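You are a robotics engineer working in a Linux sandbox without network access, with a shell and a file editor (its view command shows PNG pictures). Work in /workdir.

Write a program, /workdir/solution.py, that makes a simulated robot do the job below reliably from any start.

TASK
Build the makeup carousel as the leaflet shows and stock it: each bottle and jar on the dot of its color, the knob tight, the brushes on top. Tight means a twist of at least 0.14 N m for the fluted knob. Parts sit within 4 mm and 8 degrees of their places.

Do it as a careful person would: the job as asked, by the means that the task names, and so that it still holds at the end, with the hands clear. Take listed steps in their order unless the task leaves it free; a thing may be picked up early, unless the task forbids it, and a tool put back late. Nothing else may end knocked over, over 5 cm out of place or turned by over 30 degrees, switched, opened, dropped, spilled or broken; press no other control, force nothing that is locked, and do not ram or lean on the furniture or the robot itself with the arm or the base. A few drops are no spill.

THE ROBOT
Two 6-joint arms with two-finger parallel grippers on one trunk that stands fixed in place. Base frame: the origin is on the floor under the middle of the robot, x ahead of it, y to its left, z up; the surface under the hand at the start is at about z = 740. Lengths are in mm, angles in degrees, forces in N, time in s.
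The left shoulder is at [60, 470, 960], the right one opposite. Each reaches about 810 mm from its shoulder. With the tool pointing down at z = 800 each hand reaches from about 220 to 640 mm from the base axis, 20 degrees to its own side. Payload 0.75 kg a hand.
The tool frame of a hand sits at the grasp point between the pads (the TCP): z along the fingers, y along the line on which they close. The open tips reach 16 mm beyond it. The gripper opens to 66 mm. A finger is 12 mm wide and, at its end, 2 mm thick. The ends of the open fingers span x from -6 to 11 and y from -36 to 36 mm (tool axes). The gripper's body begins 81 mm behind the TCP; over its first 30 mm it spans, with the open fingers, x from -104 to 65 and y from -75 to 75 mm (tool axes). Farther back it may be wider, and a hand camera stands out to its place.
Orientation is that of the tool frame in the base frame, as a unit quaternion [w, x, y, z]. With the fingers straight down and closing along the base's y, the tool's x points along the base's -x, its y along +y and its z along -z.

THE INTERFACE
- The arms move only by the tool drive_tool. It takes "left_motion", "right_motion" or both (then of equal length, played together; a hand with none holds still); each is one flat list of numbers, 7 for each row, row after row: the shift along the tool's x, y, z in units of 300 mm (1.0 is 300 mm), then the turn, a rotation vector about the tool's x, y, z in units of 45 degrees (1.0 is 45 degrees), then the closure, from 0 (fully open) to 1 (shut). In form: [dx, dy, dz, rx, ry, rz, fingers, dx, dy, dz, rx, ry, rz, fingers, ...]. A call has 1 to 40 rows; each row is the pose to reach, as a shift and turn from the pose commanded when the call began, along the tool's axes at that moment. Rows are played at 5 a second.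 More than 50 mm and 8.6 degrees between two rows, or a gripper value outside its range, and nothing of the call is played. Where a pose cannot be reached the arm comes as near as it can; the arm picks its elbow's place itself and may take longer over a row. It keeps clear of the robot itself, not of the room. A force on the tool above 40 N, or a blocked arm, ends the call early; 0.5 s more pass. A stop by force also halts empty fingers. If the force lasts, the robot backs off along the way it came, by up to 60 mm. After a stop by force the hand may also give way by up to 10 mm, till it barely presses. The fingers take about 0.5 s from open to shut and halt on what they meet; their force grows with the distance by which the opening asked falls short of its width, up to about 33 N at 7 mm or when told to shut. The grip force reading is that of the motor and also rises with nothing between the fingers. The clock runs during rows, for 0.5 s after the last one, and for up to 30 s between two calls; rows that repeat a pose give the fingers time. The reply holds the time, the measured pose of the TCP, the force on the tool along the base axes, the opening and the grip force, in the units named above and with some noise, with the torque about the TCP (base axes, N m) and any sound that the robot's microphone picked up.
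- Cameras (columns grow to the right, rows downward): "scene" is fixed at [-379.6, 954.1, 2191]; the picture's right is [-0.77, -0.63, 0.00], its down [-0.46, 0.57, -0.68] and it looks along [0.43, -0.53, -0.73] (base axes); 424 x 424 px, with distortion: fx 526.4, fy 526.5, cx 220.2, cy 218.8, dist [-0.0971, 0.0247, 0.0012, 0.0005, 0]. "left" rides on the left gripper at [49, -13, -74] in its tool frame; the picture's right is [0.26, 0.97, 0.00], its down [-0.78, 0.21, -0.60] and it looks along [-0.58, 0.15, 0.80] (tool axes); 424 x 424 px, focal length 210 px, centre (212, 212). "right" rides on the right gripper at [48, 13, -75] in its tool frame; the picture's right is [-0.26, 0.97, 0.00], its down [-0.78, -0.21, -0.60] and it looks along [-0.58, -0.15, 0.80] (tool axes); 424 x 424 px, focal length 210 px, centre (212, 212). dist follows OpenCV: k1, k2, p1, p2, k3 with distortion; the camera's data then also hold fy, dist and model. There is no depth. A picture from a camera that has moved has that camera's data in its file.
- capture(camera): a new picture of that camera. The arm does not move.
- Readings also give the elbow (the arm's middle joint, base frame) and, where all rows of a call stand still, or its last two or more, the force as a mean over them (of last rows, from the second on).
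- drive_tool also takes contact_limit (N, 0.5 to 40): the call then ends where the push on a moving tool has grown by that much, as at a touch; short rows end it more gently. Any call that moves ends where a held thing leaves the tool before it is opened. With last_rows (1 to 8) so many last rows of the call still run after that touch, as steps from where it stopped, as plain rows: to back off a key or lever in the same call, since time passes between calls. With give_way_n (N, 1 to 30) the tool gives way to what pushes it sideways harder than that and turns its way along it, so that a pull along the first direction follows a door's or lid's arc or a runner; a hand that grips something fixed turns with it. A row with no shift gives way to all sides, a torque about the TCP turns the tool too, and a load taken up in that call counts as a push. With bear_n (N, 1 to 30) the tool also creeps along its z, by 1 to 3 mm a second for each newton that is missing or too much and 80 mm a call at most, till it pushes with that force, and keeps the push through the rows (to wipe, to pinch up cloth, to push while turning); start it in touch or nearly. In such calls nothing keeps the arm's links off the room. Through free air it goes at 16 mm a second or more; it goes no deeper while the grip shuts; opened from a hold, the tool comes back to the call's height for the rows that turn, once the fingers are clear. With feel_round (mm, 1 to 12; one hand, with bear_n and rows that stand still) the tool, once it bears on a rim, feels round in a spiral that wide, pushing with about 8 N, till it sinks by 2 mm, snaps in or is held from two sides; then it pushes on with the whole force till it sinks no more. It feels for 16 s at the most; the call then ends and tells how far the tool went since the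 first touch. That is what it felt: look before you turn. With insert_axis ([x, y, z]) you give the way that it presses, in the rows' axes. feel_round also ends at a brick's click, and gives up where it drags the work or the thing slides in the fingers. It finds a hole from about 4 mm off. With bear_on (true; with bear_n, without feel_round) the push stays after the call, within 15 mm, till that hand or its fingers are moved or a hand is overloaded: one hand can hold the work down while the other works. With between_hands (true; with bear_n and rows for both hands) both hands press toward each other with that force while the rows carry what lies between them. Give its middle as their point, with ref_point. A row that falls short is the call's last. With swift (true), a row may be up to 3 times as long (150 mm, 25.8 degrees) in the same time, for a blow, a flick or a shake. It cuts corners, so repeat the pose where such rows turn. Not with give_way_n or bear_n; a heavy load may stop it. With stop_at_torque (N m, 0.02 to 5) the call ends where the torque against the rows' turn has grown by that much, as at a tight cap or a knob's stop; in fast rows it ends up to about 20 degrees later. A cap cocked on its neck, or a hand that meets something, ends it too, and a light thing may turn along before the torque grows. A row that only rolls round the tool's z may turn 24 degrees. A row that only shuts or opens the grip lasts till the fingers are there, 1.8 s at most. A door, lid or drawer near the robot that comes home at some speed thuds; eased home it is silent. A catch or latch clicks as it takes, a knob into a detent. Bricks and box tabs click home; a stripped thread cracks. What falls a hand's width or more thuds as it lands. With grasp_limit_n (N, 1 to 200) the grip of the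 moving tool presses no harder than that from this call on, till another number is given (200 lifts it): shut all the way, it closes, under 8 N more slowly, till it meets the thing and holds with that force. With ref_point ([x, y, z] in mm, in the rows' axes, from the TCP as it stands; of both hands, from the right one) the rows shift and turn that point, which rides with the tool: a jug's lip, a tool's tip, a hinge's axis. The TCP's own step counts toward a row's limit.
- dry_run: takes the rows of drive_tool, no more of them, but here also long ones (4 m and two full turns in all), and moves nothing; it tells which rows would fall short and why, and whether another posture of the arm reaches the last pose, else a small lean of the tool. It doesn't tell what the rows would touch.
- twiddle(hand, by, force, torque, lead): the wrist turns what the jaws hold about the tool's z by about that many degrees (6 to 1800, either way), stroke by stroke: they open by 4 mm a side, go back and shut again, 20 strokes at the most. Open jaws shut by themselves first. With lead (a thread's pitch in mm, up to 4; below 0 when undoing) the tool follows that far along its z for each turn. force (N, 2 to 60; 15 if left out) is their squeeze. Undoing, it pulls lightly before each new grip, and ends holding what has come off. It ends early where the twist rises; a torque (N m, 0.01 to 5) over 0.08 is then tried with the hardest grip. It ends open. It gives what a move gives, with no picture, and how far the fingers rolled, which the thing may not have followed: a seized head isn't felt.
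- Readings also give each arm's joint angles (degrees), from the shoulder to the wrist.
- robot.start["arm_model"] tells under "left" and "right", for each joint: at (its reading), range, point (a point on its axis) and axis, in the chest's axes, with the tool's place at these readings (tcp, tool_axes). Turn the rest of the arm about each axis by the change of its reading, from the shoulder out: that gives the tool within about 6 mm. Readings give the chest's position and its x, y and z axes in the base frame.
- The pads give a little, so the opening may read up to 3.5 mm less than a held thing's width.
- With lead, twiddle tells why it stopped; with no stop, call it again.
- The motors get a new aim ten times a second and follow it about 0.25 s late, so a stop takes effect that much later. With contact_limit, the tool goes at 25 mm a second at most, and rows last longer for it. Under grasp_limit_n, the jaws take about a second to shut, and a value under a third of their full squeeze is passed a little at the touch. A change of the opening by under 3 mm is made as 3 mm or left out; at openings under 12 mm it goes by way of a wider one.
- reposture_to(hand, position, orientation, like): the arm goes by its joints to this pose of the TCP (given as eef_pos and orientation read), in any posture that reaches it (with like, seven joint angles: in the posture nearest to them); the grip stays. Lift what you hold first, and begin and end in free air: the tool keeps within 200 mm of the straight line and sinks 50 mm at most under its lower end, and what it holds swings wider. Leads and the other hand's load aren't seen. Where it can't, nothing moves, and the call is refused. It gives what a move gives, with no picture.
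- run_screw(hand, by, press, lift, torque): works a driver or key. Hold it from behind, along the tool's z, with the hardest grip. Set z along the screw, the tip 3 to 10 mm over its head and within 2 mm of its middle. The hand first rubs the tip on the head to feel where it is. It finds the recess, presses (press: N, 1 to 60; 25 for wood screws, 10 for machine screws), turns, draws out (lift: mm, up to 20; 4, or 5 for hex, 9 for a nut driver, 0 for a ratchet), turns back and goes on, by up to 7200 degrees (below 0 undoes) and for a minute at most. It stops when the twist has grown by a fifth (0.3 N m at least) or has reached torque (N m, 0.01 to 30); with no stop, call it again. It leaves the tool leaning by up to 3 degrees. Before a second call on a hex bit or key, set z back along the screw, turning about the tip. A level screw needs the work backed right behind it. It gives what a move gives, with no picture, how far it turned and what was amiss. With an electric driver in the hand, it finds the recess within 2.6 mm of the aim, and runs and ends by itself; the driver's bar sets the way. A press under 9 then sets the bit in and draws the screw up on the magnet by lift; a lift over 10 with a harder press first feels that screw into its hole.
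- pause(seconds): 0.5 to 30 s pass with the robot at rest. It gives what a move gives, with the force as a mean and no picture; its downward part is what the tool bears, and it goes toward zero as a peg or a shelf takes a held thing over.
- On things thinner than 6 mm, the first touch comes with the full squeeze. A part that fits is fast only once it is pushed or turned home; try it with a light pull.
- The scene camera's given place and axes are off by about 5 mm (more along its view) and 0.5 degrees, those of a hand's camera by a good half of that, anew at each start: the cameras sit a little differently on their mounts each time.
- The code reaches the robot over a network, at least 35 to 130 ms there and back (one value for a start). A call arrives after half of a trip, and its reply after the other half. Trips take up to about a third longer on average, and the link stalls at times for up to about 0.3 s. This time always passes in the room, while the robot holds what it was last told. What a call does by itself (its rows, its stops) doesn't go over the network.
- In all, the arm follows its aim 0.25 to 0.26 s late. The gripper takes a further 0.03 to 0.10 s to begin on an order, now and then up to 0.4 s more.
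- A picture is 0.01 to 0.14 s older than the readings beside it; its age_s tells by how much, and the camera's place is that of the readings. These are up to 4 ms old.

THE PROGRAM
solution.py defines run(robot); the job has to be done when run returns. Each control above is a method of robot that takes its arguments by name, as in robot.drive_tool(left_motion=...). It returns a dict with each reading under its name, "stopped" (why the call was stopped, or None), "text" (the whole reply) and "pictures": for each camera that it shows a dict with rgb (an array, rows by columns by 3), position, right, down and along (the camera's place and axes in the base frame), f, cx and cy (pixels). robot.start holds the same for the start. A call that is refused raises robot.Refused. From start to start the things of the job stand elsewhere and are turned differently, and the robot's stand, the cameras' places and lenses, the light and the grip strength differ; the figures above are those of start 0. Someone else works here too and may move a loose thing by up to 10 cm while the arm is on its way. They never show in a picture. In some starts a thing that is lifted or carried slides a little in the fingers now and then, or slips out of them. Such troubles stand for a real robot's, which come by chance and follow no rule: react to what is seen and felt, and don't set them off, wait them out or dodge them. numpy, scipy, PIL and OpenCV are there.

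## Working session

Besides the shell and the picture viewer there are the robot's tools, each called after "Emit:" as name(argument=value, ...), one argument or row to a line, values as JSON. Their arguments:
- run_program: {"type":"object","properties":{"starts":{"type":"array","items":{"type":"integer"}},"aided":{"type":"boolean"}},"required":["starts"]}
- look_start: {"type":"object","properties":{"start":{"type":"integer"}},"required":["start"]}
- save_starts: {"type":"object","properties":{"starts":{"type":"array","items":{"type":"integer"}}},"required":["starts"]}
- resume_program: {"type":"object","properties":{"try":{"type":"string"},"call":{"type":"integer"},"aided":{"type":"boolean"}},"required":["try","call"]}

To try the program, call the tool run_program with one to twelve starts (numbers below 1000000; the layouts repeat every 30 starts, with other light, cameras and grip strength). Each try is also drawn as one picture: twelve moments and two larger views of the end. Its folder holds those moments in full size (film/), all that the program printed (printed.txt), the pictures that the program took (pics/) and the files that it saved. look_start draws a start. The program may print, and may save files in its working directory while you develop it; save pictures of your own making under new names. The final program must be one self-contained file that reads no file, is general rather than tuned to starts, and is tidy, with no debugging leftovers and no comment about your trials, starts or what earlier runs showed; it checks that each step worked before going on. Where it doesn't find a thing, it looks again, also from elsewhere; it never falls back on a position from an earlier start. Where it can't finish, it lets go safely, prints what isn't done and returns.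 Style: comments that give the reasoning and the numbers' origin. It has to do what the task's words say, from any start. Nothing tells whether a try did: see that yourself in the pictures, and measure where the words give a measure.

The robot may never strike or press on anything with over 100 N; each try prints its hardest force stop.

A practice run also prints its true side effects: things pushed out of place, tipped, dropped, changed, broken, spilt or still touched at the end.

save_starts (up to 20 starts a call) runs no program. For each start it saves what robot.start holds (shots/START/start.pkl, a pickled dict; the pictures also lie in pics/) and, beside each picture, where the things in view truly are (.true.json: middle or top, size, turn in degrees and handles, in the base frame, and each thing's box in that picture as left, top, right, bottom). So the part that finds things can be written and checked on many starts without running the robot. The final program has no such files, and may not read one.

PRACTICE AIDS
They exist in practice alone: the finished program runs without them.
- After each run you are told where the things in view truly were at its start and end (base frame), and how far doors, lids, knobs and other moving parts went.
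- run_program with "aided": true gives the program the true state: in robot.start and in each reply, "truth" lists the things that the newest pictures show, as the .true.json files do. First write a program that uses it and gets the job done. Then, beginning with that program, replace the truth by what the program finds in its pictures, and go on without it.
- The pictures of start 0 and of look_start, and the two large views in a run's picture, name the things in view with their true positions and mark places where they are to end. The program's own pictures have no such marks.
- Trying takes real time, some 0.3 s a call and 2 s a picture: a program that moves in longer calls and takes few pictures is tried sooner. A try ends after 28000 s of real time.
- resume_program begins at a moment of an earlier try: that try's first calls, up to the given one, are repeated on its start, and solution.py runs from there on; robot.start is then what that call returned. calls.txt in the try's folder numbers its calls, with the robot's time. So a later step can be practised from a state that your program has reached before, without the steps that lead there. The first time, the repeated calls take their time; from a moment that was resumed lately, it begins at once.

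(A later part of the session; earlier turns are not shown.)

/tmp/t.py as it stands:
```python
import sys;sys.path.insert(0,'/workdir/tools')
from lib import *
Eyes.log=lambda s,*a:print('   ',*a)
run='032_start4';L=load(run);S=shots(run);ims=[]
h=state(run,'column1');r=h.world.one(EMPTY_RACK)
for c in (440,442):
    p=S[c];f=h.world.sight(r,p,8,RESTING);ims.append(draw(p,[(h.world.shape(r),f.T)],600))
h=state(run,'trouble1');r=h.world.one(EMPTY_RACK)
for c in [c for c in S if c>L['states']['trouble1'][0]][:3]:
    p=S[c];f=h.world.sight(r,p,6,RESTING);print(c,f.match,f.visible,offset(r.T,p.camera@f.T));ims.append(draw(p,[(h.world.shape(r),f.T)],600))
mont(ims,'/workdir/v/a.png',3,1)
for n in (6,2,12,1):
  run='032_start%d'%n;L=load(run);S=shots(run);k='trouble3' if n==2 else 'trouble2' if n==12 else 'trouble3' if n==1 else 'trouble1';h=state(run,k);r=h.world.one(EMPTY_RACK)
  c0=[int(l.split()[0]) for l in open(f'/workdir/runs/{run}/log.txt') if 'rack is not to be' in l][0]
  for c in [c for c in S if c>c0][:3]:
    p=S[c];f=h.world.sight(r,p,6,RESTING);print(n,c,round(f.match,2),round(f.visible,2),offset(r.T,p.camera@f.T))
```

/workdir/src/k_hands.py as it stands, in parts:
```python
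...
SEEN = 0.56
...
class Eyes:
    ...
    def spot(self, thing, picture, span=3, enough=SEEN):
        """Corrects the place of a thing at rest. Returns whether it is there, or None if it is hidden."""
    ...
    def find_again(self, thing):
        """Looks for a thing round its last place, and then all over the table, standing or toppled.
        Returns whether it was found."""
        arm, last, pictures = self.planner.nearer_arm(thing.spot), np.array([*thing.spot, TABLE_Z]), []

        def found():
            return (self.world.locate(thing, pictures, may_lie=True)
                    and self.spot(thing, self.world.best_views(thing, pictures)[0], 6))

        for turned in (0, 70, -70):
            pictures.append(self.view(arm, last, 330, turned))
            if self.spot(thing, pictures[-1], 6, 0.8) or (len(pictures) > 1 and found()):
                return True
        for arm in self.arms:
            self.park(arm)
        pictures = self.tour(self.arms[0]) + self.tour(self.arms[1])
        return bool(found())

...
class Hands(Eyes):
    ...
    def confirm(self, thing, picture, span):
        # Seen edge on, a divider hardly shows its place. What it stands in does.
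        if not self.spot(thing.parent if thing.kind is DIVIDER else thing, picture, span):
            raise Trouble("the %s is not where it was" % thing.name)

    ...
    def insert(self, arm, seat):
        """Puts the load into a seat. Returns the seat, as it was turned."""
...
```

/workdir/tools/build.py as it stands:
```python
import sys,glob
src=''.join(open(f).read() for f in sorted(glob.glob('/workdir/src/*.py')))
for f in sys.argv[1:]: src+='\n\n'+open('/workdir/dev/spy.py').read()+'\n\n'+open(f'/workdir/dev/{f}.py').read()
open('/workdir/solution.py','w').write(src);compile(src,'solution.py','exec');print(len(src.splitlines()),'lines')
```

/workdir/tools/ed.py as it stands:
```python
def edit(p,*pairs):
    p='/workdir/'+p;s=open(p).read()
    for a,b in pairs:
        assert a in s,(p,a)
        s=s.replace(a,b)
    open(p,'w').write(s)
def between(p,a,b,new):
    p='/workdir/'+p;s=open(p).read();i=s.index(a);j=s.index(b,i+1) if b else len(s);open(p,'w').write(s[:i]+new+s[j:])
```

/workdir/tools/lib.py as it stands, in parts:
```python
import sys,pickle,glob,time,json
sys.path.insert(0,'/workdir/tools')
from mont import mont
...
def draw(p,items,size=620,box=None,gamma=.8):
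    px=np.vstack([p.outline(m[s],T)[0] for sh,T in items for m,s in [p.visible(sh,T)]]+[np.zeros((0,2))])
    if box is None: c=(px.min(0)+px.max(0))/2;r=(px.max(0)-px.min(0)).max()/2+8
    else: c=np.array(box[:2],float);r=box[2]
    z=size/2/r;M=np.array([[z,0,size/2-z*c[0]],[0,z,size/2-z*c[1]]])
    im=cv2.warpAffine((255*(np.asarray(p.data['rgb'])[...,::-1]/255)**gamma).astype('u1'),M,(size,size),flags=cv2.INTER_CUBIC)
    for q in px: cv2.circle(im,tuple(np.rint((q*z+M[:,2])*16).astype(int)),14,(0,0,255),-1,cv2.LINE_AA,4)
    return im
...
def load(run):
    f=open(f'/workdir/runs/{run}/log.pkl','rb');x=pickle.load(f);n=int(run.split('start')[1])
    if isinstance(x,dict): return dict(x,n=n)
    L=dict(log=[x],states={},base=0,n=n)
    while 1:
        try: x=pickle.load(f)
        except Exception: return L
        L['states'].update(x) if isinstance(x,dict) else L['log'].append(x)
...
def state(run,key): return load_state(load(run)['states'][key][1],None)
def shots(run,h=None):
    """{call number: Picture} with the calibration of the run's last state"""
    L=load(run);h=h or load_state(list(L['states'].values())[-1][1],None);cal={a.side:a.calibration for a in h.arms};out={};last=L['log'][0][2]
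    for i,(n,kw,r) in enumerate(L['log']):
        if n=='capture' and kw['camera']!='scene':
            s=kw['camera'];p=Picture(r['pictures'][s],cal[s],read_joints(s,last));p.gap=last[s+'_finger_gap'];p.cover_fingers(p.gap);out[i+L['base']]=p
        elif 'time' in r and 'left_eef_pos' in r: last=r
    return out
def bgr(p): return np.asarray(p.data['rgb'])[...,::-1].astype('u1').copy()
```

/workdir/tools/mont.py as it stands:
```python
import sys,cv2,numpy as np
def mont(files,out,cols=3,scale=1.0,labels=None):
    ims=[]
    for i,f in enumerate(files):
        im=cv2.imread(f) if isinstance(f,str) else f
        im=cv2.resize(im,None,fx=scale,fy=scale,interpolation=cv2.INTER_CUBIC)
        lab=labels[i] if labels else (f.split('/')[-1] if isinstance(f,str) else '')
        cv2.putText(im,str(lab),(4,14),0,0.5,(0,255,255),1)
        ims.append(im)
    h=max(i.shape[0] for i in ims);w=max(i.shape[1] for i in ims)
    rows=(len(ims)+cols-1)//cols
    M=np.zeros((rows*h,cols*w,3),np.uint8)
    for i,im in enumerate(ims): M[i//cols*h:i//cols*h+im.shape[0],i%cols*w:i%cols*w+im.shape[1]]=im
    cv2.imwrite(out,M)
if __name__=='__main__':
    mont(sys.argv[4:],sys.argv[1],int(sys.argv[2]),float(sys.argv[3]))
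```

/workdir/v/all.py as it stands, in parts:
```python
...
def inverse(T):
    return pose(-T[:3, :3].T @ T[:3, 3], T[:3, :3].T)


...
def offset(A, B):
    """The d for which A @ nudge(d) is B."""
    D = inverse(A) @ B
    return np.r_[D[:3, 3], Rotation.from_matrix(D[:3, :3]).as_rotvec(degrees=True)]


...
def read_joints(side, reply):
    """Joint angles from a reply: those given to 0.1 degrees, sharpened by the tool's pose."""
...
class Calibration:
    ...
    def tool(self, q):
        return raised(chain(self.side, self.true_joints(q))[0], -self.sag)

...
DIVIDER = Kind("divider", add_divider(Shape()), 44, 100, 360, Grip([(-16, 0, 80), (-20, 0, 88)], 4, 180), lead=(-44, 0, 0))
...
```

View /workdir/v/a.png

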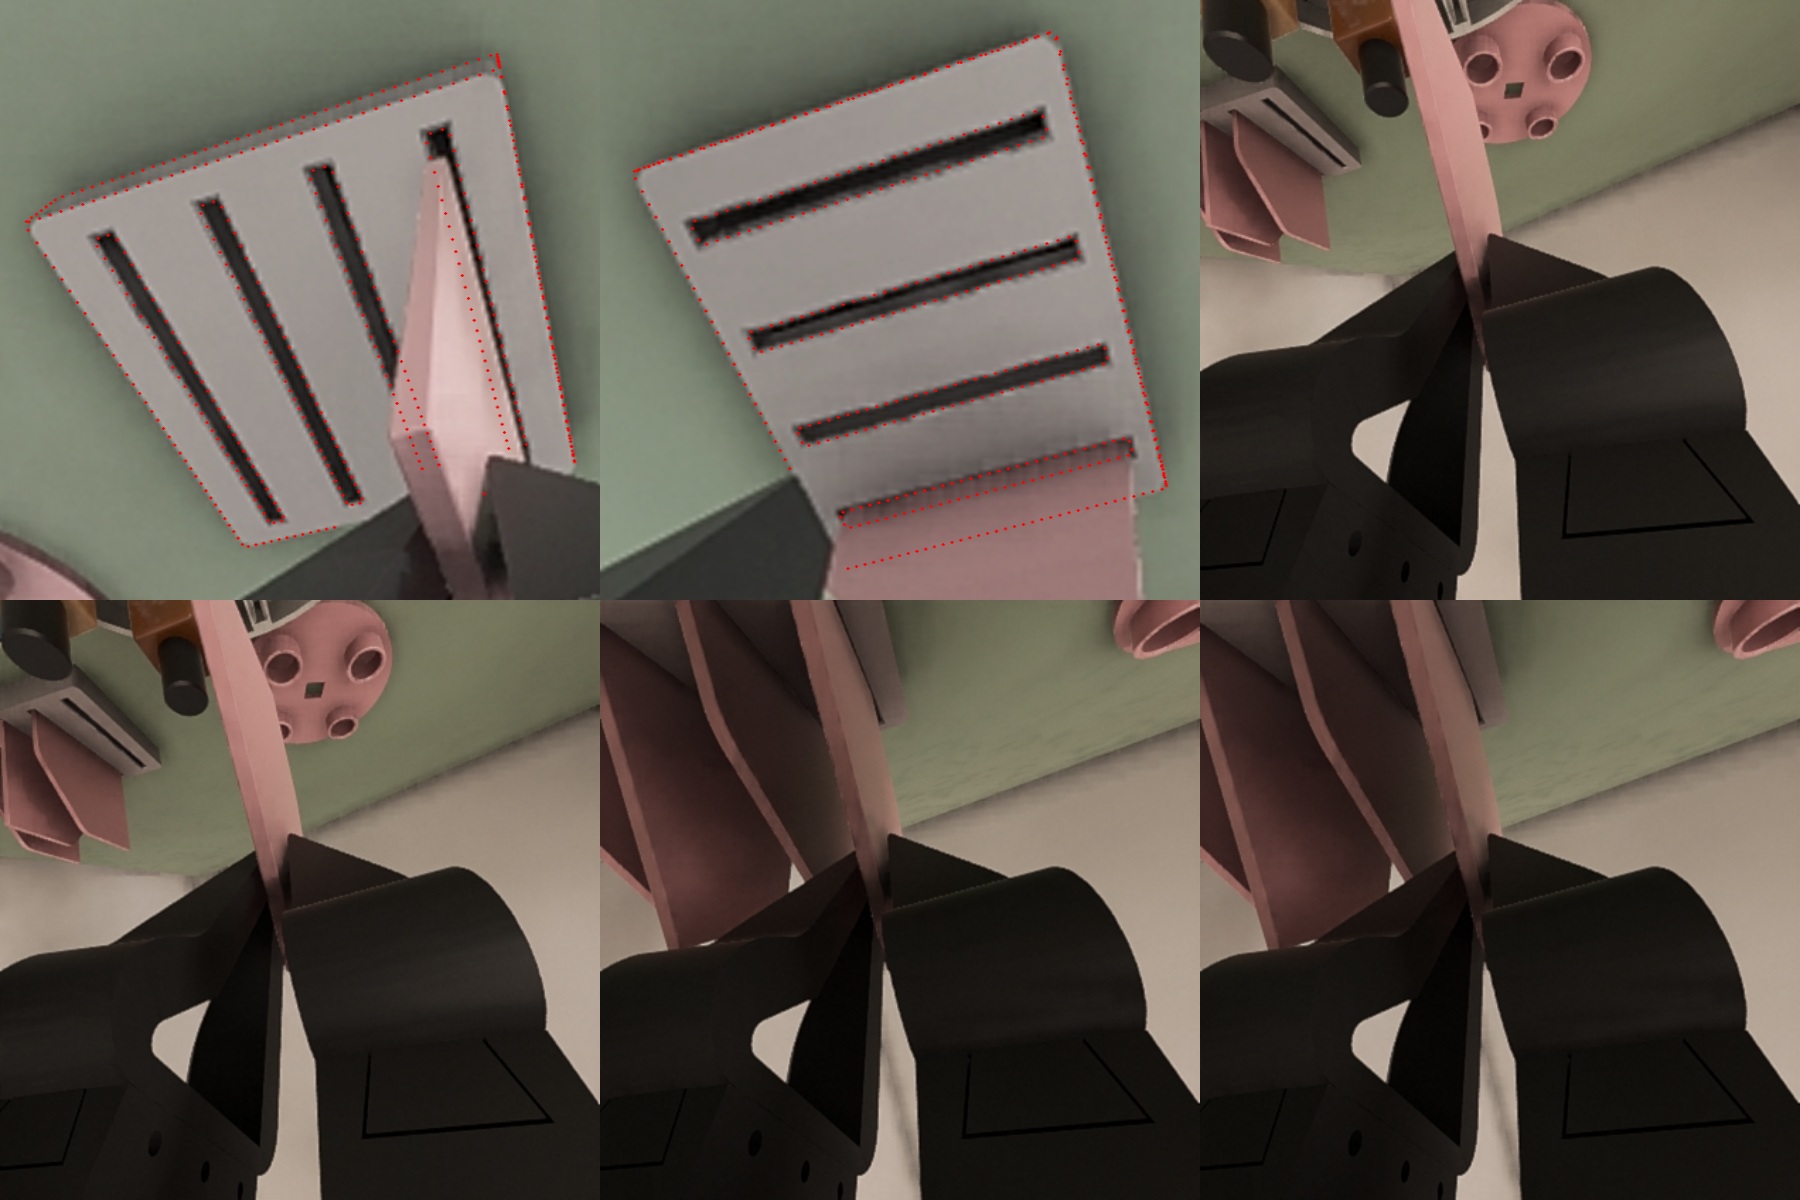

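```bash
cd /workdir; sed -i "s/h=state(run,'trouble1');r=h.world.one(EMPTY_RACK)/h=state(run,'trouble3');r=h.world.one(EMPTY_RACK)/; s/L\['states'\]\['trouble1'\]\[0\]/L['states']['trouble3'][0]/" /tmp/t.py; python3 /tmp/t.py
```

```text
480 0.8927576601671309 0.5455927051671733 [ 1.    1.    0.19  0.02  0.01 -0.65]
482 0.7540029112081513 0.5220364741641338 [ 1.44  2.82  0.25 -0.1   0.01 -0.69]
485 0.8693877551020408 0.3723404255319149 [-0.22 -0.24  0.14  0.09 -0.01 -0.82]
6 580 0.0 0.0 [ 0. -0. -0. -0.  0.  0.]
6 582 0.0 0.0 [ 0.  0.  0.  0. -0. -0.]
6 585 0.0 0.0 [ 0.  0.  0.  0.  0. -0.]
2 616 0.76 0.7 [-0.72  0.21 -0.06  0.02  0.04 -0.09]
2 619 0.7 0.63 [-0.87 -0.52 -0.07  0.03  0.03 -0.03]
2 622 0.82 0.58 [-0.9  -0.06 -0.14 -0.05 -0.   -0.04]
12 544 0.88 0.57 [ 8.87  0.61  0.07  0.   -0.02  0.12]
12 547 0.87 0.58 [ 8.41  1.52  0.15 -0.21 -0.01 -0.13]
12 550 0.91 0.48 [8.2  0.66 0.08 0.06 0.01 0.04]
1 597 0.89 0.55 [ 0.66 -0.92  0.02  0.04  0.01  0.13]
1 599 0.87 0.48 [ 0.62 -1.01  0.   -0.05  0.03 -0.07]
1 602 0.88 0.57 [ 0.07 -0.56  0.01 -0.01  0.04 -0.21]
```

View /workdir/v/a.png

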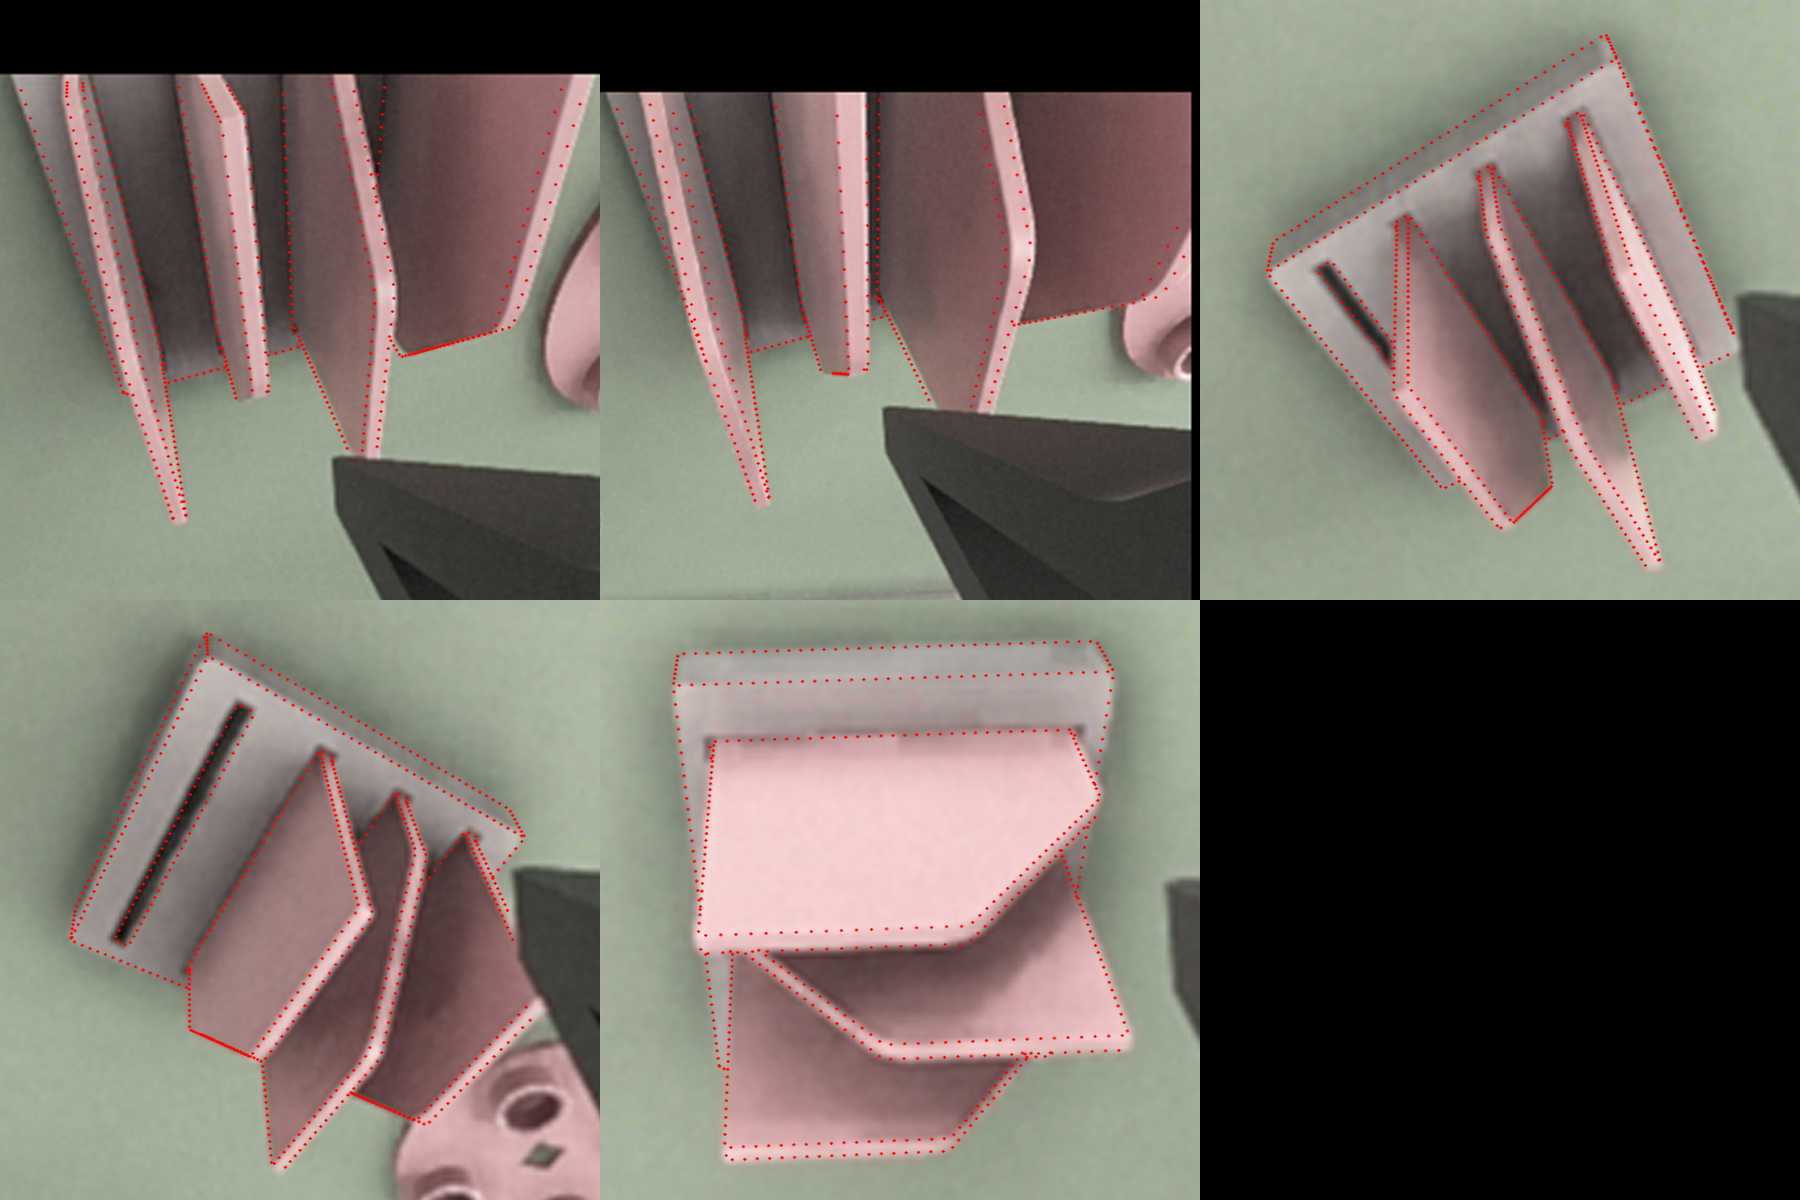

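```bash
cd /workdir; cat > /tmp/e.py <<'E'
import sys;sys.path.insert(0,'/workdir/tools')
from ed import *
edit('src/k_hands.py',("pictures[-1], 6, 0.8)","pictures[-1], 6, 0.7)"),
('''        # Seen edge on, a divider hardly shows its place. What it stands in does.
        if not self.spot(thing.parent if thing.kind is DIVIDER else thing, picture, span):
''','''        # Seen edge on, a divider hardly shows its place. What it stands in does, if less sharply.
        shown, enough = (thing.parent, 0.45) if thing.kind is DIVIDER else (thing, SEEN)
        if not self.spot(shown, picture, span, enough):
'''))
E
python3 /tmp/e.py; python3 tools/build.py full
```

```text
2491 lines
```

Emit:
run_program(
  starts=[12,24,1,34,9,15],
  aided=true,
)

```text
start 12: the program ran to its end; ended at 2136 s after 1210 calls; force stops 0; side effects: none; picture: runs/033_start12/film.png
truly, at the start (base frame, mm): carousel foot middle [418.0, 81.0, 766.0], turned -77.0 degrees; glide ring middle [241.0, -57.0, 746.0], turned 91.0 degrees; big turntable middle [473.0, 314.0, 759.0], turned -91.0 degrees; nail lacquer middle [335.0, -270.0, 777.0], turned -92.0 degrees; nail lacquer middle [379.0, -110.0, 777.0], turned 126.0 degrees; balm jar middle [340.0, -200.0, 760.0], turned -35.0 degrees; balm jar middle [344.0, -404.0, 760.0], turned -79.0 degrees; foundation bottle middle [459.0, -389.0, 781.0], turned 40.0 degrees; foundation bottle middle [463.0, -65.0, 781.0], turned -151.0 degrees; perfume bottle middle [406.0, -487.0, 779.0], turned -91.0 degrees; grooved column middle [272.0, 49.0, 801.0], turned -74.0 degrees; divider middle [577.0, -319.0, 794.0], turned 28.0 degrees; divider middle [591.0, -344.0, 794.0], turned -152.0 degrees; divider middle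 [604.0, -369.0, 794.0], turned 28.0 degrees; divider middle [617.0, -393.0, 794.0], turned -152.0 degrees; top deck middle [603.0, -156.0, 750.0], turned 166.0 degrees
truly, at the end (base frame, mm): big turntable middle [321.0, -11.0, 785.0], turned 48.0 degrees; nail lacquer middle [399.0, -32.0, 808.0], turned -178.0 degrees; balm jar middle [342.0, 68.0, 791.0], turned 64.0 degrees; balm jar middle [291.0, 65.0, 791.0], turned -111.0 degrees; foundation bottle middle [243.0, 11.0, 812.0], turned 48.0 degrees; foundation bottle middle [245.0, -40.0, 812.0], turned -130.0 degrees; perfume bottle middle [326.0, -89.0, 810.0], turned -130.0 degrees; grooved column middle [321.0, -11.0, 832.0], turned 136.0 degrees; divider middle [276.0, 30.0, 821.0], turned 138.0 degrees; divider middle [280.0, -56.0, 821.0], turned -131.0 degrees; divider middle [366.0, -52.0, 821.0], turned -41.0 degrees; top deck middle [321.0, -11.0, 883.0], turned 133.0 degrees; kabuki brush middle [319.0, -59.0, 914.0], turned 136.0 degrees; kabuki brush middle [323.0, 38.0, 914.0], turned 153.0 degrees; kabuki brush middle [273.0, -9.0, 914.0], turned 29.0 degrees; kabuki brush middle [370.0, -12.0, 914.0], turned 5.0 degrees
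539 Try 1 with the brown foundation: the brown foundation does not go into its place.
726 The divider was put in its place, but cannot be made out there.
1210 The carousel is built and stocked.

start 24: the program ran to its end; ended at 1707 s after 1052 calls; force stops 0; side effects: none; picture: runs/033_start24/film.png
truly, at the start (base frame, mm): carousel foot middle [396.0, 90.0, 766.0], turned -90.0 degrees; glide ring middle [256.0, -40.0, 746.0], turned -106.0 degrees; big turntable middle [423.0, 337.0, 759.0], turned 104.0 degrees; nail lacquer middle [277.0, -268.0, 777.0], turned 43.0 degrees; nail lacquer middle [570.0, -351.0, 777.0], turned 75.0 degrees; balm jar middle [251.0, 70.0, 760.0], turned 26.0 degrees; balm jar middle [253.0, -168.0, 760.0], turned 4.0 degrees; foundation bottle middle [279.0, -378.0, 781.0], turned 162.0 degrees; foundation bottle middle [507.0, 42.0, 781.0], turned 158.0 degrees; perfume bottle middle [223.0, -396.0, 779.0], turned 104.0 degrees; grooved column middle [236.0, 230.0, 801.0], turned -110.0 degrees; divider middle [437.0, -256.0, 794.0], turned 1.0 degrees; divider middle [438.0, -284.0, 794.0], turned -179.0 degrees; divider middle [438.0, -312.0, 794.0], turned 1.0 degrees; divider middle [439.0, -340.0, 794.0], turned -179.0 degrees; top deck middle [441.0, -135.0, 750.0], turned -75.0 degrees
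truly, at the end (base frame, mm): big turntable middle [380.0, -49.0, 785.0], turned 155.0 degrees; nail lacquer middle [378.0, 33.0, 808.0], turned -42.0 degrees; nail lacquer middle [330.0, 14.0, 808.0], turned 94.0 degrees; balm jar middle [299.0, -52.0, 791.0], turned 60.0 degrees; balm jar middle [318.0, -100.0, 791.0], turned 61.0 degrees; foundation bottle middle [384.0, -130.0, 812.0], turned -115.0 degrees; foundation bottle middle [431.0, -113.0, 812.0], turned 155.0 degrees; grooved column middle [380.0, -49.0, 832.0], turned -26.0 degrees; divider middle [326.0, -24.0, 821.0], turned 156.0 degrees; divider middle [406.0, 6.0, 821.0], turned 66.0 degrees; divider middle [354.0, -105.0, 821.0], turned -114.0 degrees; top deck middle [380.0, -49.0, 883.0], turned -26.0 degrees; kabuki brush middle [333.0, -65.0, 914.0], turned -15.0 degrees; kabuki brush middle [395.0, -95.0, 914.0], turned -3.0 degrees; kabuki brush middle [426.0, -33.0, 914.0], turned -162.0 degrees; kabuki brush middle [365.0, -3.0, 914.0], turned -163.0 degrees
159 Try 1 with the turntable: the turntable slipped out of the fingers.
675 Try 1 with the knob: the knob slipped out of the fingers.
922 Try 1 with the brush: the brush sticks.
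1052 The carousel is built and stocked.

start 1: the program ran to its end; ended at 2097 s after 1212 calls; force stops 0; side effects: none; picture: runs/033_start1/film.png
truly, at the start (base frame, mm): carousel foot middle [383.0, 127.0, 766.0], turned -95.0 degrees; glide ring middle [528.0, 137.0, 746.0], turned 106.0 degrees; big turntable middle [410.0, 494.0, 759.0], turned 88.0 degrees; nail lacquer middle [311.0, -6.0, 777.0], turned 97.0 degrees; nail lacquer middle [276.0, -254.0, 777.0], turned -105.0 degrees; balm jar middle [237.0, 240.0, 760.0], turned -63.0 degrees; balm jar middle [304.0, -84.0, 760.0], turned -146.0 degrees; foundation bottle middle [212.0, -78.0, 781.0], turned 70.0 degrees; foundation bottle middle [205.0, -319.0, 781.0], turned -30.0 degrees; perfume bottle middle [325.0, -192.0, 779.0], turned 133.0 degrees; grooved column middle [509.0, 251.0, 801.0], turned 171.0 degrees; divider middle [460.0, -234.0, 794.0], turned -25.0 degrees; divider middle [449.0, -259.0, 794.0], turned 155.0 degrees; divider middle [437.0, -285.0, 794.0], turned -25.0 degrees; divider middle [425.0, -310.0, 794.0], turned 155.0 degrees; top deck middle [563.0, -79.0, 750.0], turned 139.0 degrees
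truly, at the end (base frame, mm): big turntable middle [360.0, -24.0, 785.0], turned 162.0 degrees; nail lacquer middle [348.0, 56.0, 808.0], turned -23.0 degrees; nail lacquer middle [303.0, 33.0, 808.0], turned -155.0 degrees; balm jar middle [302.0, -81.0, 791.0], turned 16.0 degrees; foundation bottle middle [371.0, -104.0, 812.0], turned -108.0 degrees; perfume bottle middle [428.0, 12.0, 810.0], turned 161.0 degrees; divider middle [379.0, 34.0, 821.0], turned 72.0 degrees; divider middle [301.0, -5.0, 821.0], turned 162.0 degrees; divider middle [418.0, -44.0, 821.0], turned -18.0 degrees; top deck middle [359.0, -24.0, 883.0], turned 163.0 degrees; kabuki brush middle [402.0, -2.0, 914.0], turned -131.0 degrees; kabuki brush middle [382.0, -68.0, 914.0], turned 127.0 degrees; kabuki brush middle [336.0, 19.0, 914.0], turned 111.0 degrees; kabuki brush middle [317.0, -48.0, 914.0], turned 128.0 degrees; fluted knob middle [360.0, -24.0, 897.0], turned 169.0 degrees; divider holder middle [443.0, -272.0, 750.0], turned -25.0 degrees
571 Try 1 with the divider: the divider sticks.
631 Try 2 with the divider: the divider sticks.
738 Try 1 with the divider: the divider sticks.
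1212 The carousel is built and stocked.

start 34: the program ran to its end; ended at 1588 s after 1048 calls; force stops 0; side effects: none; picture: runs/033_start34/film.png
truly, at the start (base frame, mm): carousel foot middle [497.0, -5.0, 766.0], turned -97.0 degrees; glide ring middle [313.0, -165.0, 746.0], turned 72.0 degrees; big turntable middle [513.0, 223.0, 759.0], turned 96.0 degrees; nail lacquer middle [420.0, -165.0, 777.0], turned -10.0 degrees; nail lacquer middle [413.0, -414.0, 777.0], turned -49.0 degrees; balm jar middle [323.0, 79.0, 760.0], turned 25.0 degrees; balm jar middle [310.0, -345.0, 760.0], turned -120.0 degrees; foundation bottle middle [289.0, -481.0, 781.0], turned -112.0 degrees; foundation bottle middle [533.0, -132.0, 781.0], turned -96.0 degrees; perfume bottle middle [444.0, -296.0, 779.0], turned -148.0 degrees; grooved column middle [322.0, 181.0, 801.0], turned -135.0 degrees; divider middle [628.0, -381.0, 794.0], turned 16.0 degrees; divider middle [635.0, -408.0, 794.0], turned -164.0 degrees; divider middle [643.0, -435.0, 794.0], turned 16.0 degrees; divider middle [650.0, -462.0, 794.0], turned -164.0 degrees; top deck middle [659.0, -220.0, 750.0], turned -66.0 degrees
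truly, at the end (base frame, mm): big turntable middle [343.0, -30.0, 785.0], turned 158.0 degrees; nail lacquer middle [337.0, 51.0, 808.0], turned -58.0 degrees; nail lacquer middle [290.0, 31.0, 808.0], turned -99.0 degrees; balm jar middle [262.0, -37.0, 791.0], turned -179.0 degrees; balm jar middle [282.0, -84.0, 791.0], turned 48.0 degrees; foundation bottle middle [350.0, -112.0, 812.0], turned -23.0 degrees; foundation bottle middle [397.0, -92.0, 812.0], turned -113.0 degrees; grooved column middle [343.0, -30.0, 832.0], turned 156.0 degrees; divider middle [633.0, -355.0, 803.0], turned -27.0 degrees; divider middle [286.0, -7.0, 821.0], turned 158.0 degrees; divider middle [623.0, -408.0, 794.0], turned -26.0 degrees; divider middle [319.0, -88.0, 821.0], turned -112.0 degrees; top deck middle [659.0, -220.0, 750.0], turned -66.0 degrees; kabuki brush middle [437.0, 391.0, 775.0], turned 69.0 degrees; kabuki brush middle [320.0, 259.0, 775.0], turned 71.0 degrees; kabuki brush middle [349.0, 499.0, 775.0], turned 20.0 degrees
666 Try 3 with the divider: the divider sticks.
701 Try 4 with the divider: the divider sticks.
800 Try 5 with the divider: the rack is not where it was.
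809 Try 6 with the divider: the divider cannot be set down the way it lies in the fingers.
930 Try 7 with the divider: the divider sticks.
931 Giving up: the divider would not go into its place.
1048 Not done: the deck is not in its place; the brush is not in its place; the brush is not in its place; the brush is not in its place; the brush is not in it

start 9: the program ran to its end; ended at 1394 s after 802 calls; force stops 0; side effects: none; picture: runs/033_start9/film.png
truly, at the start (base frame, mm): carousel foot middle [425.0, 112.0, 766.0], turned -109.0 degrees; glide ring middle [313.0, -64.0, 746.0], turned 25.0 degrees; big turntable middle [473.0, 438.0, 759.0], turned 86.0 degrees; nail lacquer middle [370.0, -200.0, 777.0], turned 45.0 degrees; nail lacquer middle [266.0, -310.0, 777.0], turned 173.0 degrees; balm jar middle [425.0, -51.0, 760.0], turned -34.0 degrees; balm jar middle [514.0, -346.0, 760.0], turned 147.0 degrees; foundation bottle middle [398.0, -415.0, 781.0], turned -126.0 degrees; foundation bottle middle [575.0, 186.0, 781.0], turned -1.0 degrees; perfume bottle middle [253.0, -222.0, 779.0], turned 151.0 degrees; grooved column middle [304.0, 268.0, 801.0], turned -59.0 degrees; divider middle [491.0, -203.0, 794.0], turned 0.0 degrees; divider middle [491.0, -231.0, 794.0], turned -180.0 degrees; divider middle [491.0, -259.0, 794.0], turned 0.0 degrees; divider middle [491.0, -287.0, 794.0], turned -180.0 degrees; top deck middle [636.0, -34.0, 750.0], turned -4.0 degrees
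truly, at the end (base frame, mm): big turntable middle [348.0, -23.0, 785.0], turned -19.0 degrees; nail lacquer middle [360.0, -103.0, 808.0], turned 30.0 degrees; nail lacquer middle [405.0, -81.0, 808.0], turned 156.0 degrees; balm jar middle [429.0, -11.0, 791.0], turned -1.0 degrees; balm jar middle [407.0, 34.0, 791.0], turned 137.0 degrees; foundation bottle middle [338.0, 58.0, 812.0], turned -19.0 degrees; foundation bottle middle [292.0, 35.0, 812.0], turned -110.0 degrees; perfume bottle middle [280.0, -58.0, 810.0], turned 161.0 degrees; grooved column middle [349.0, -23.0, 832.0], turned -109.0 degrees; divider middle [493.0, -181.0, 794.0], turned -1.0 degrees; divider middle [493.0, -209.0, 794.0], turned 179.0 degrees; divider middle [493.0, -237.0, 794.0], turned 0.0 degrees; divider middle [492.0, -265.0, 794.0], turned 180.0 degrees; top deck middle [636.0, -34.0, 750.0], turned -4.0 degrees; kabuki brush middle [437.0, 255.0, 775.0], turned 116.0 degrees; kabuki brush middle [253.0, 401.0, 775.0], turned -145.0 degrees
535 Try 3 with the divider: the divider sticks.
578 Try 4 with the divider: the divider sticks.
638 Try 5 with the divider: the rack is not where it was.
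648 Try 6 with the divider: the divider does not lie in the fingers as it should.
752 Try 7 with the divider: the divider sticks.
753 Giving up: the divider would not go into its place.
802 Not done: the deck is not in its place; the brush is not in its place; the brush is not in its place; the brush is not in its place; the brush is not in its

start 15: the program ran to its end; ended at 1347 s after 775 calls; force stops 4, the hardest at 44 N; side effects: none; picture: runs/033_start15/film.png
truly, at the start (base frame, mm): carousel foot middle [498.0, 78.0, 766.0], turned -93.0 degrees; glide ring middle [565.0, -169.0, 746.0], turned 25.0 degrees; big turntable middle [448.0, 323.0, 759.0], turned -72.0 degrees; nail lacquer middle [290.0, -178.0, 777.0], turned -43.0 degrees; nail lacquer middle [415.0, -428.0, 777.0], turned -47.0 degrees; balm jar middle [415.0, -494.0, 760.0], turned -20.0 degrees; balm jar middle [331.0, -331.0, 760.0], turned 26.0 degrees; foundation bottle middle [328.0, -402.0, 781.0], turned 44.0 degrees; foundation bottle middle [395.0, -350.0, 781.0], turned 36.0 degrees; perfume bottle middle [316.0, 90.0, 779.0], turned 156.0 degrees; grooved column middle [275.0, 164.0, 801.0], turned -67.0 degrees; divider middle [608.0, -299.0, 794.0], turned -18.0 degrees; divider middle [600.0, -325.0, 794.0], turned 162.0 degrees; divider middle [591.0, -352.0, 794.0], turned -18.0 degrees; divider middle [583.0, -379.0, 794.0], turned 162.0 degrees; top deck middle [431.0, -159.0, 750.0], turned 96.0 degrees
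truly, at the end (base frame, mm): big turntable middle [307.0, 10.0, 785.0], turned -113.0 degrees; nail lacquer middle [226.0, 5.0, 808.0], turned -134.0 degrees; nail lacquer middle [245.0, -42.0, 808.0], turned -112.0 degrees; balm jar middle [312.0, -71.0, 791.0], turned 79.0 degrees; balm jar middle [359.0, -52.0, 791.0], turned 15.0 degrees; foundation bottle middle [388.0, 15.0, 812.0], turned -22.0 degrees; foundation bottle middle [369.0, 62.0, 812.0], turned 67.0 degrees; perfume bottle middle [277.0, 81.0, 810.0], turned 67.0 degrees; grooved column middle [306.0, 10.0, 832.0], turned 67.0 degrees; divider middle [585.0, -357.0, 762.0], turned -27.0 degrees; divider middle [250.0, 34.0, 821.0], turned 157.0 degrees; divider middle [364.0, -14.0, 821.0], turned -23.0 degrees; divider middle [282.0, -47.0, 821.0], turned -113.0 degrees; top deck middle [431.0, -159.0, 750.0], turned 96.0 degrees; kabuki brush middle [256.0, 260.0, 775.0], turned -102.0 degrees; kabuki brush middle [233.0, 332.0, 775.0], turned -93.0 degrees
747 Try 3 with the divider: the right arm was stopped.
748 Try 4 with the divider: the divider cannot be set down the way it lies in the fingers.
753 Try 5 with the divider: the right arm was stopped.
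754 Try 6 with the divider: the divider cannot be set down the way it lies in the fingers.
760 Try 7 with the divider: the right arm was stopped.
761 Giving up: the divider would not go into its place.
775 Not done: the deck is not in its place; the brush is not in its place; the brush is not in its place; the brush is not in its place; the brush is not in its
```

```bash
cd /workdir; awk '/MARK column/{f=1} f' runs/033_start9/log.txt | grep -v -E "rocked|held right" | cut -c1-125 | head -90
```

```text
405 MARK column1 792 46 249
405 plan divider right 2.9 12
412 spot rack [-0.75 -0.15  0.05 -0.17] 0.94 0.38
414 spot rack [ 0.49 -0.11  0.1   0.11] 0.92 0.39
418 grip 2.8 [-0.83 -0.64  0.82  0.04 -0.03 -0.01]
421 spot turntable [-0.67  0.61 -0.03 -0.53] 0.69 0.49
425 post [-0.56 -0.25  0.22 -0.01  0.06  0.24] 0.81 0.49
427 held left [ 0.1  -0.   -2.02  0.   -0.   -0.  ] 0.9 0.66
427 spot turntable [ 0.34 -0.26 -0.48 -0.08] 0.68 0.48
434 held left [-1.95 -0.    2.79  0.    0.16  0.  ] 0.74 0.65
434 lie [ 1.37  3.71 85.24 -0.36 -1.63  1.06] 1.8 [-1.2, -1.2, 1.3]
435 lowered 75 [ 2.09  1.66 74.59  0.55  0.08  0.33] [-0.2, 1.2, 4.0]
436 lowered 65 [ 2.06  1.18 63.83  0.44  0.05  0.31] [0.1, 1.0, 3.7]
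437 lowered 54 [ 1.49  1.85 51.94  0.36  0.11  0.59] [1.2, 4.0, 3.0]
438 lowered 42 [ 1.58  1.64 41.14  0.21  0.11  0.49] [-0.2, 1.6, 3.1]
439 lowered 31 [ 2.01  2.51 30.03  0.58 -0.16  0.51] [0.9, 1.4, 3.2]
440 lowered 20 [ 0.82  2.27 19.92  0.44  0.22  0.37] [-0.7, 0.0, 3.0]
441 lowered 10 [ 2.74  1.95  8.91  0.37 -0.05  0.3 ] [0.1, 1.1, 3.9]
442 lowered -1 [ 0.6   1.94 -1.32  0.35  0.39  0.29] [-0.5, -1.0, 4.1]
445 held left [-0.97 -0.    0.4   0.   -1.99  0.  ] 0.58 0.39
445 slid? [-7.34  0.    3.25 -0.    0.28  0.  ] 0.55 0.48
445 slid? [-8.32  0.    7.28 -0.   -0.86  0.  ] 0.57 0.48
445 lie [ 4.26  1.3  -2.31 -0.24 -1.74 -0.12] 0.8 [-1.1, -1.3, 1.6]
445 SAY Try 1 with the divider: the divider sticks.
446 MARK trouble1 1011 63 249
450 spot turntable [-0.34 -0.9  -0.1   1.26] 0.72 0.47
453 post [-0.7   0.1  -0.24  0.05  0.17  0.14] 0.8 0.49
455 held left [ 2.26 -0.   -3.23  0.    1.66 -0.  ] 0.89 0.66
455 spot turntable [ 0.24 -0.2  -0.47 -0.06] 0.69 0.49
460 held left [-1.75 -0.    2.52  0.    0.14  0.  ] 0.75 0.64
460 lie [ 1.69  1.34 88.71 -0.26 -0.08  0.23] 0.8 [0.5, 1.2, 3.9]
461 lowered 78 [ 1.87 -0.52 81.03  0.09  0.13 -0.04] [6.2, 14.8, -0.1]
462 lowered 71 [ 1.83 -0.43 71.96  0.12  0.09 -0.16] [0.0, 1.5, 3.3]
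463 lowered 62 [ 1.31  0.84 62.38  0.27  0.02  0.16] [0.3, 1.2, 4.0]
464 lowered 52 [ 0.94  0.52 52.92  0.2   0.2   0.11] [-0.8, 1.2, 4.0]
465 lowered 43 [ 1.   -0.14 44.09  0.18  0.13 -0.03] [-0.5, 1.4, 3.1]
466 lowered 34 [ 1.36  0.64 32.22  0.34 -0.   -0.05] [-0.2, 0.3, 2.0]
467 lowered 22 [ 0.93 -0.58 23.09  0.13  0.23  0.28] [-0.8, 0.5, 3.5]
468 lowered 13 [ 0.88 -0.32 13.25  0.25  0.15 -0.  ] [-0.2, -1.0, 2.5]
469 lowered 3 [ 0.79  0.58  3.96  0.31  0.14 -0.19] [-1.9, -1.4, 2.2]
470 lowered -2 [ 0.88 -0.19 -1.11  0.3   0.09  0.1 ] [1.0, 4.3, 7.8]
473 held left [-2.49 -0.   -0.12  0.   -1.24  0.  ] 0.59 0.38
473 slid? [-9.39  0.    5.22  0.    0.12  0.  ] 0.58 0.48
473 slid? [-10.22   0.     9.49  -0.    -0.17   0.  ] 0.64 0.48
473 lie [ 5.43  0.86 -2.08 -0.42 -1.45  0.31] 0.8 [-4.9, -9.4, 0.6]
473 SAY Try 2 with the divider: the divider sticks.
474 MARK trouble2 1232 77 249
480 spot rack [0.76 0.35 0.14 0.1 ] 0.88 0.23
486 lie [ 2.05  0.58 12.82  0.36 -0.07  0.24] 0.0 [-0.9, -1.5, 11.0]
488 lie [ 6.9   0.72 11.01  0.92 -0.92  1.38] 0.0 [6.8, 1.8, 13.3]
490 spot rack [-0.13  0.11  0.1  -0.  ] 0.84 0.22
495 lie [ 1.9   1.57 11.02  0.55 -0.07  0.6 ] 0.0 [5.7, 1.3, 11.7]
497 lie [ 4.43  0.99  9.96  0.72 -0.55  1.17] 0.0 [0.9, 0.7, 13.2]
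499 spot rack [ 0.05 -0.05  0.09 -0.27] 0.83 0.21
504 lie [ 1.68  0.17 10.5   0.19  0.    1.31] 0.0 [3.3, 2.2, 9.0]
506 lie [ 3.75  1.31  9.68  0.89 -0.17  1.36] 0.0 [5.8, 0.8, 13.0]
508 spot rack [-0.26 -0.08  0.08 -0.37] 0.9 0.21
513 lie [ 1.83  0.65 10.31  0.76 -0.21  1.49] 0.0 [2.3, 1.4, 9.1]
515 lie [ 3.79  0.98  9.11  0.93 -0.56  1.36] 0.0 [-3.8, -1.8, 10.2]
516 lowered 0 [ 4.58  2.12  9.44  1.06 -0.8   1.07] [7.1, 2.0, 15.7]
518 spot rack [-0.09 -0.72  0.11 -1.11] 0.88 0.21
519 lowered 5 [ 3.34  1.86  9.95  0.72 -0.38  1.44] [4.5, 1.7, 9.0]
521 spot rack [-0.33 -1.32  0.13 -1.08] 0.85 0.21
522 lowered 4 [ 2.27  2.13  9.84  0.54 -0.46  1.77] [6.4, 3.4, 14.0]
524 spot rack [-0.51 -0.2   0.16 -1.57] 0.84 0.21
525 lowered 4 [ 2.2   2.46  9.7   1.26 -0.17  0.51] [7.1, 2.2, 13.0]
527 spot rack [ 0.19 -0.52  0.12 -1.19] 0.86 0.21
528 lowered 3 [ 1.27  2.51  9.83  0.54 -0.19  2.28] [2.6, 2.9, 14.2]
530 spot rack [-1.   -0.72  0.15 -1.2 ] 0.81 0.21
531 lowered 1 [ 0.05  2.66  9.92  1.31  0.15 -0.21] [4.0, 0.8, 18.0]
533 spot rack [ 0.54 -0.48  0.2  -1.34] 0.84 0.21
535 lie [ 1.51  0.44 14.34  0.46 -0.09  1.76] 0.0 [-11.1, -3.9, -0.3]
535 SAY Try 3 with the divider: the divider sticks.
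536 MARK trouble3 1357 78 249
540 spot turntable [ 0.79  0.41 -0.03 -0.22] 0.69 0.51
543 post [-1.05 -0.15 -0.02 -0.06  0.08  0.36] 0.79 0.49
545 held left [ 2.78 -0.    1.03 -0.    0.31  0.  ] 0.19 0.66
545 slid? [ 3.56 -0.   -1.75  0.   14.63  0.  ] 0.82 0.66
545 spot turntable [ 0.25  0.22 -0.09 -0.04] 0.69 0.51
549 spot turntable [-0.39  0.07 -0.    0.14] 0.71 0.38
552 post [-0.5  -0.4   0.05 -0.04  0.09  0.18] 0.77 0.49
554 held left [ 0.37 -0.   -1.    0.   -0.19 -0.  ] 0.8 0.66
554 spot turntable [-0.07 -0.23 -0.37  0.03] 0.7 0.38
559 held left [-1.06 -0.    1.95  0.   -0.19 -0.  ] 0.76 0.65
559 lie [ 4.8  -0.85 87.63 -0.33 -0.3   0.54] 0.3 [0.0, -0.5, 3.4]
562 held left [-0.03 -0.   -0.13  0.   -0.03 -0.  ] 0.83 0.66
562 spot turntable [-0.15 -0.08 -0.01 -0.03] 0.69 0.36
567 held left [-0.89 -0.    0.55  0.    0.12 -0.  ] 0.76 0.65
567 lie [ 3.33  0.86 89.01  0.1  -0.26  0.96] 0.3 [8.9, 17.2, 1.2]
568 lowered 79 [-0.3   0.16 79.69  0.17  0.26  0.09] [1.0, 1.8, 3.3]
```

```bash
cd /workdir; cat > /tmp/t.py <<'E'
import sys;sys.path.insert(0,'/workdir/tools')
from lib import *
run='033_start9';L=load(run);S=shots(run);ims=[]
h=state(run,'trouble1');d=h.arms[1].held;arm=h.arms[1];print(offset(np.eye(4),d.local),h.arms[0].skew)
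import copy
def Tat(c):
    r=[x[2] for x in L['log'][:c+1] if 'right_eef_pos' in x[2]][-1];return arm.calibration.tool(read_joints('right',r))
for c in (425,427,434,445,460,473):
    p=S[c];print(c,p.calibration.side);p.skew=h.arms[0].skew
    ims.append(draw(p,[(DIVIDER.shape,inverse(p.camera)@Tat(c)@d.local)],600,(212,170,110)) if c!=425 else cv2.resize(bgr(p),(600,600)))
mont(ims,'/workdir/v/a.png',3,1)
E
python3 /tmp/t.py
```

```text
[-35.17  -0.16  82.16   0.93 166.16   0.36] [[ 1.    0.   -0.    1.44]
 [-0.    1.    0.    1.37]
 [ 0.   -0.    1.   -0.56]
 [ 0.    0.    0.    1.  ]]
425 left
427 left
434 left
445 left
460 left
473 left
```

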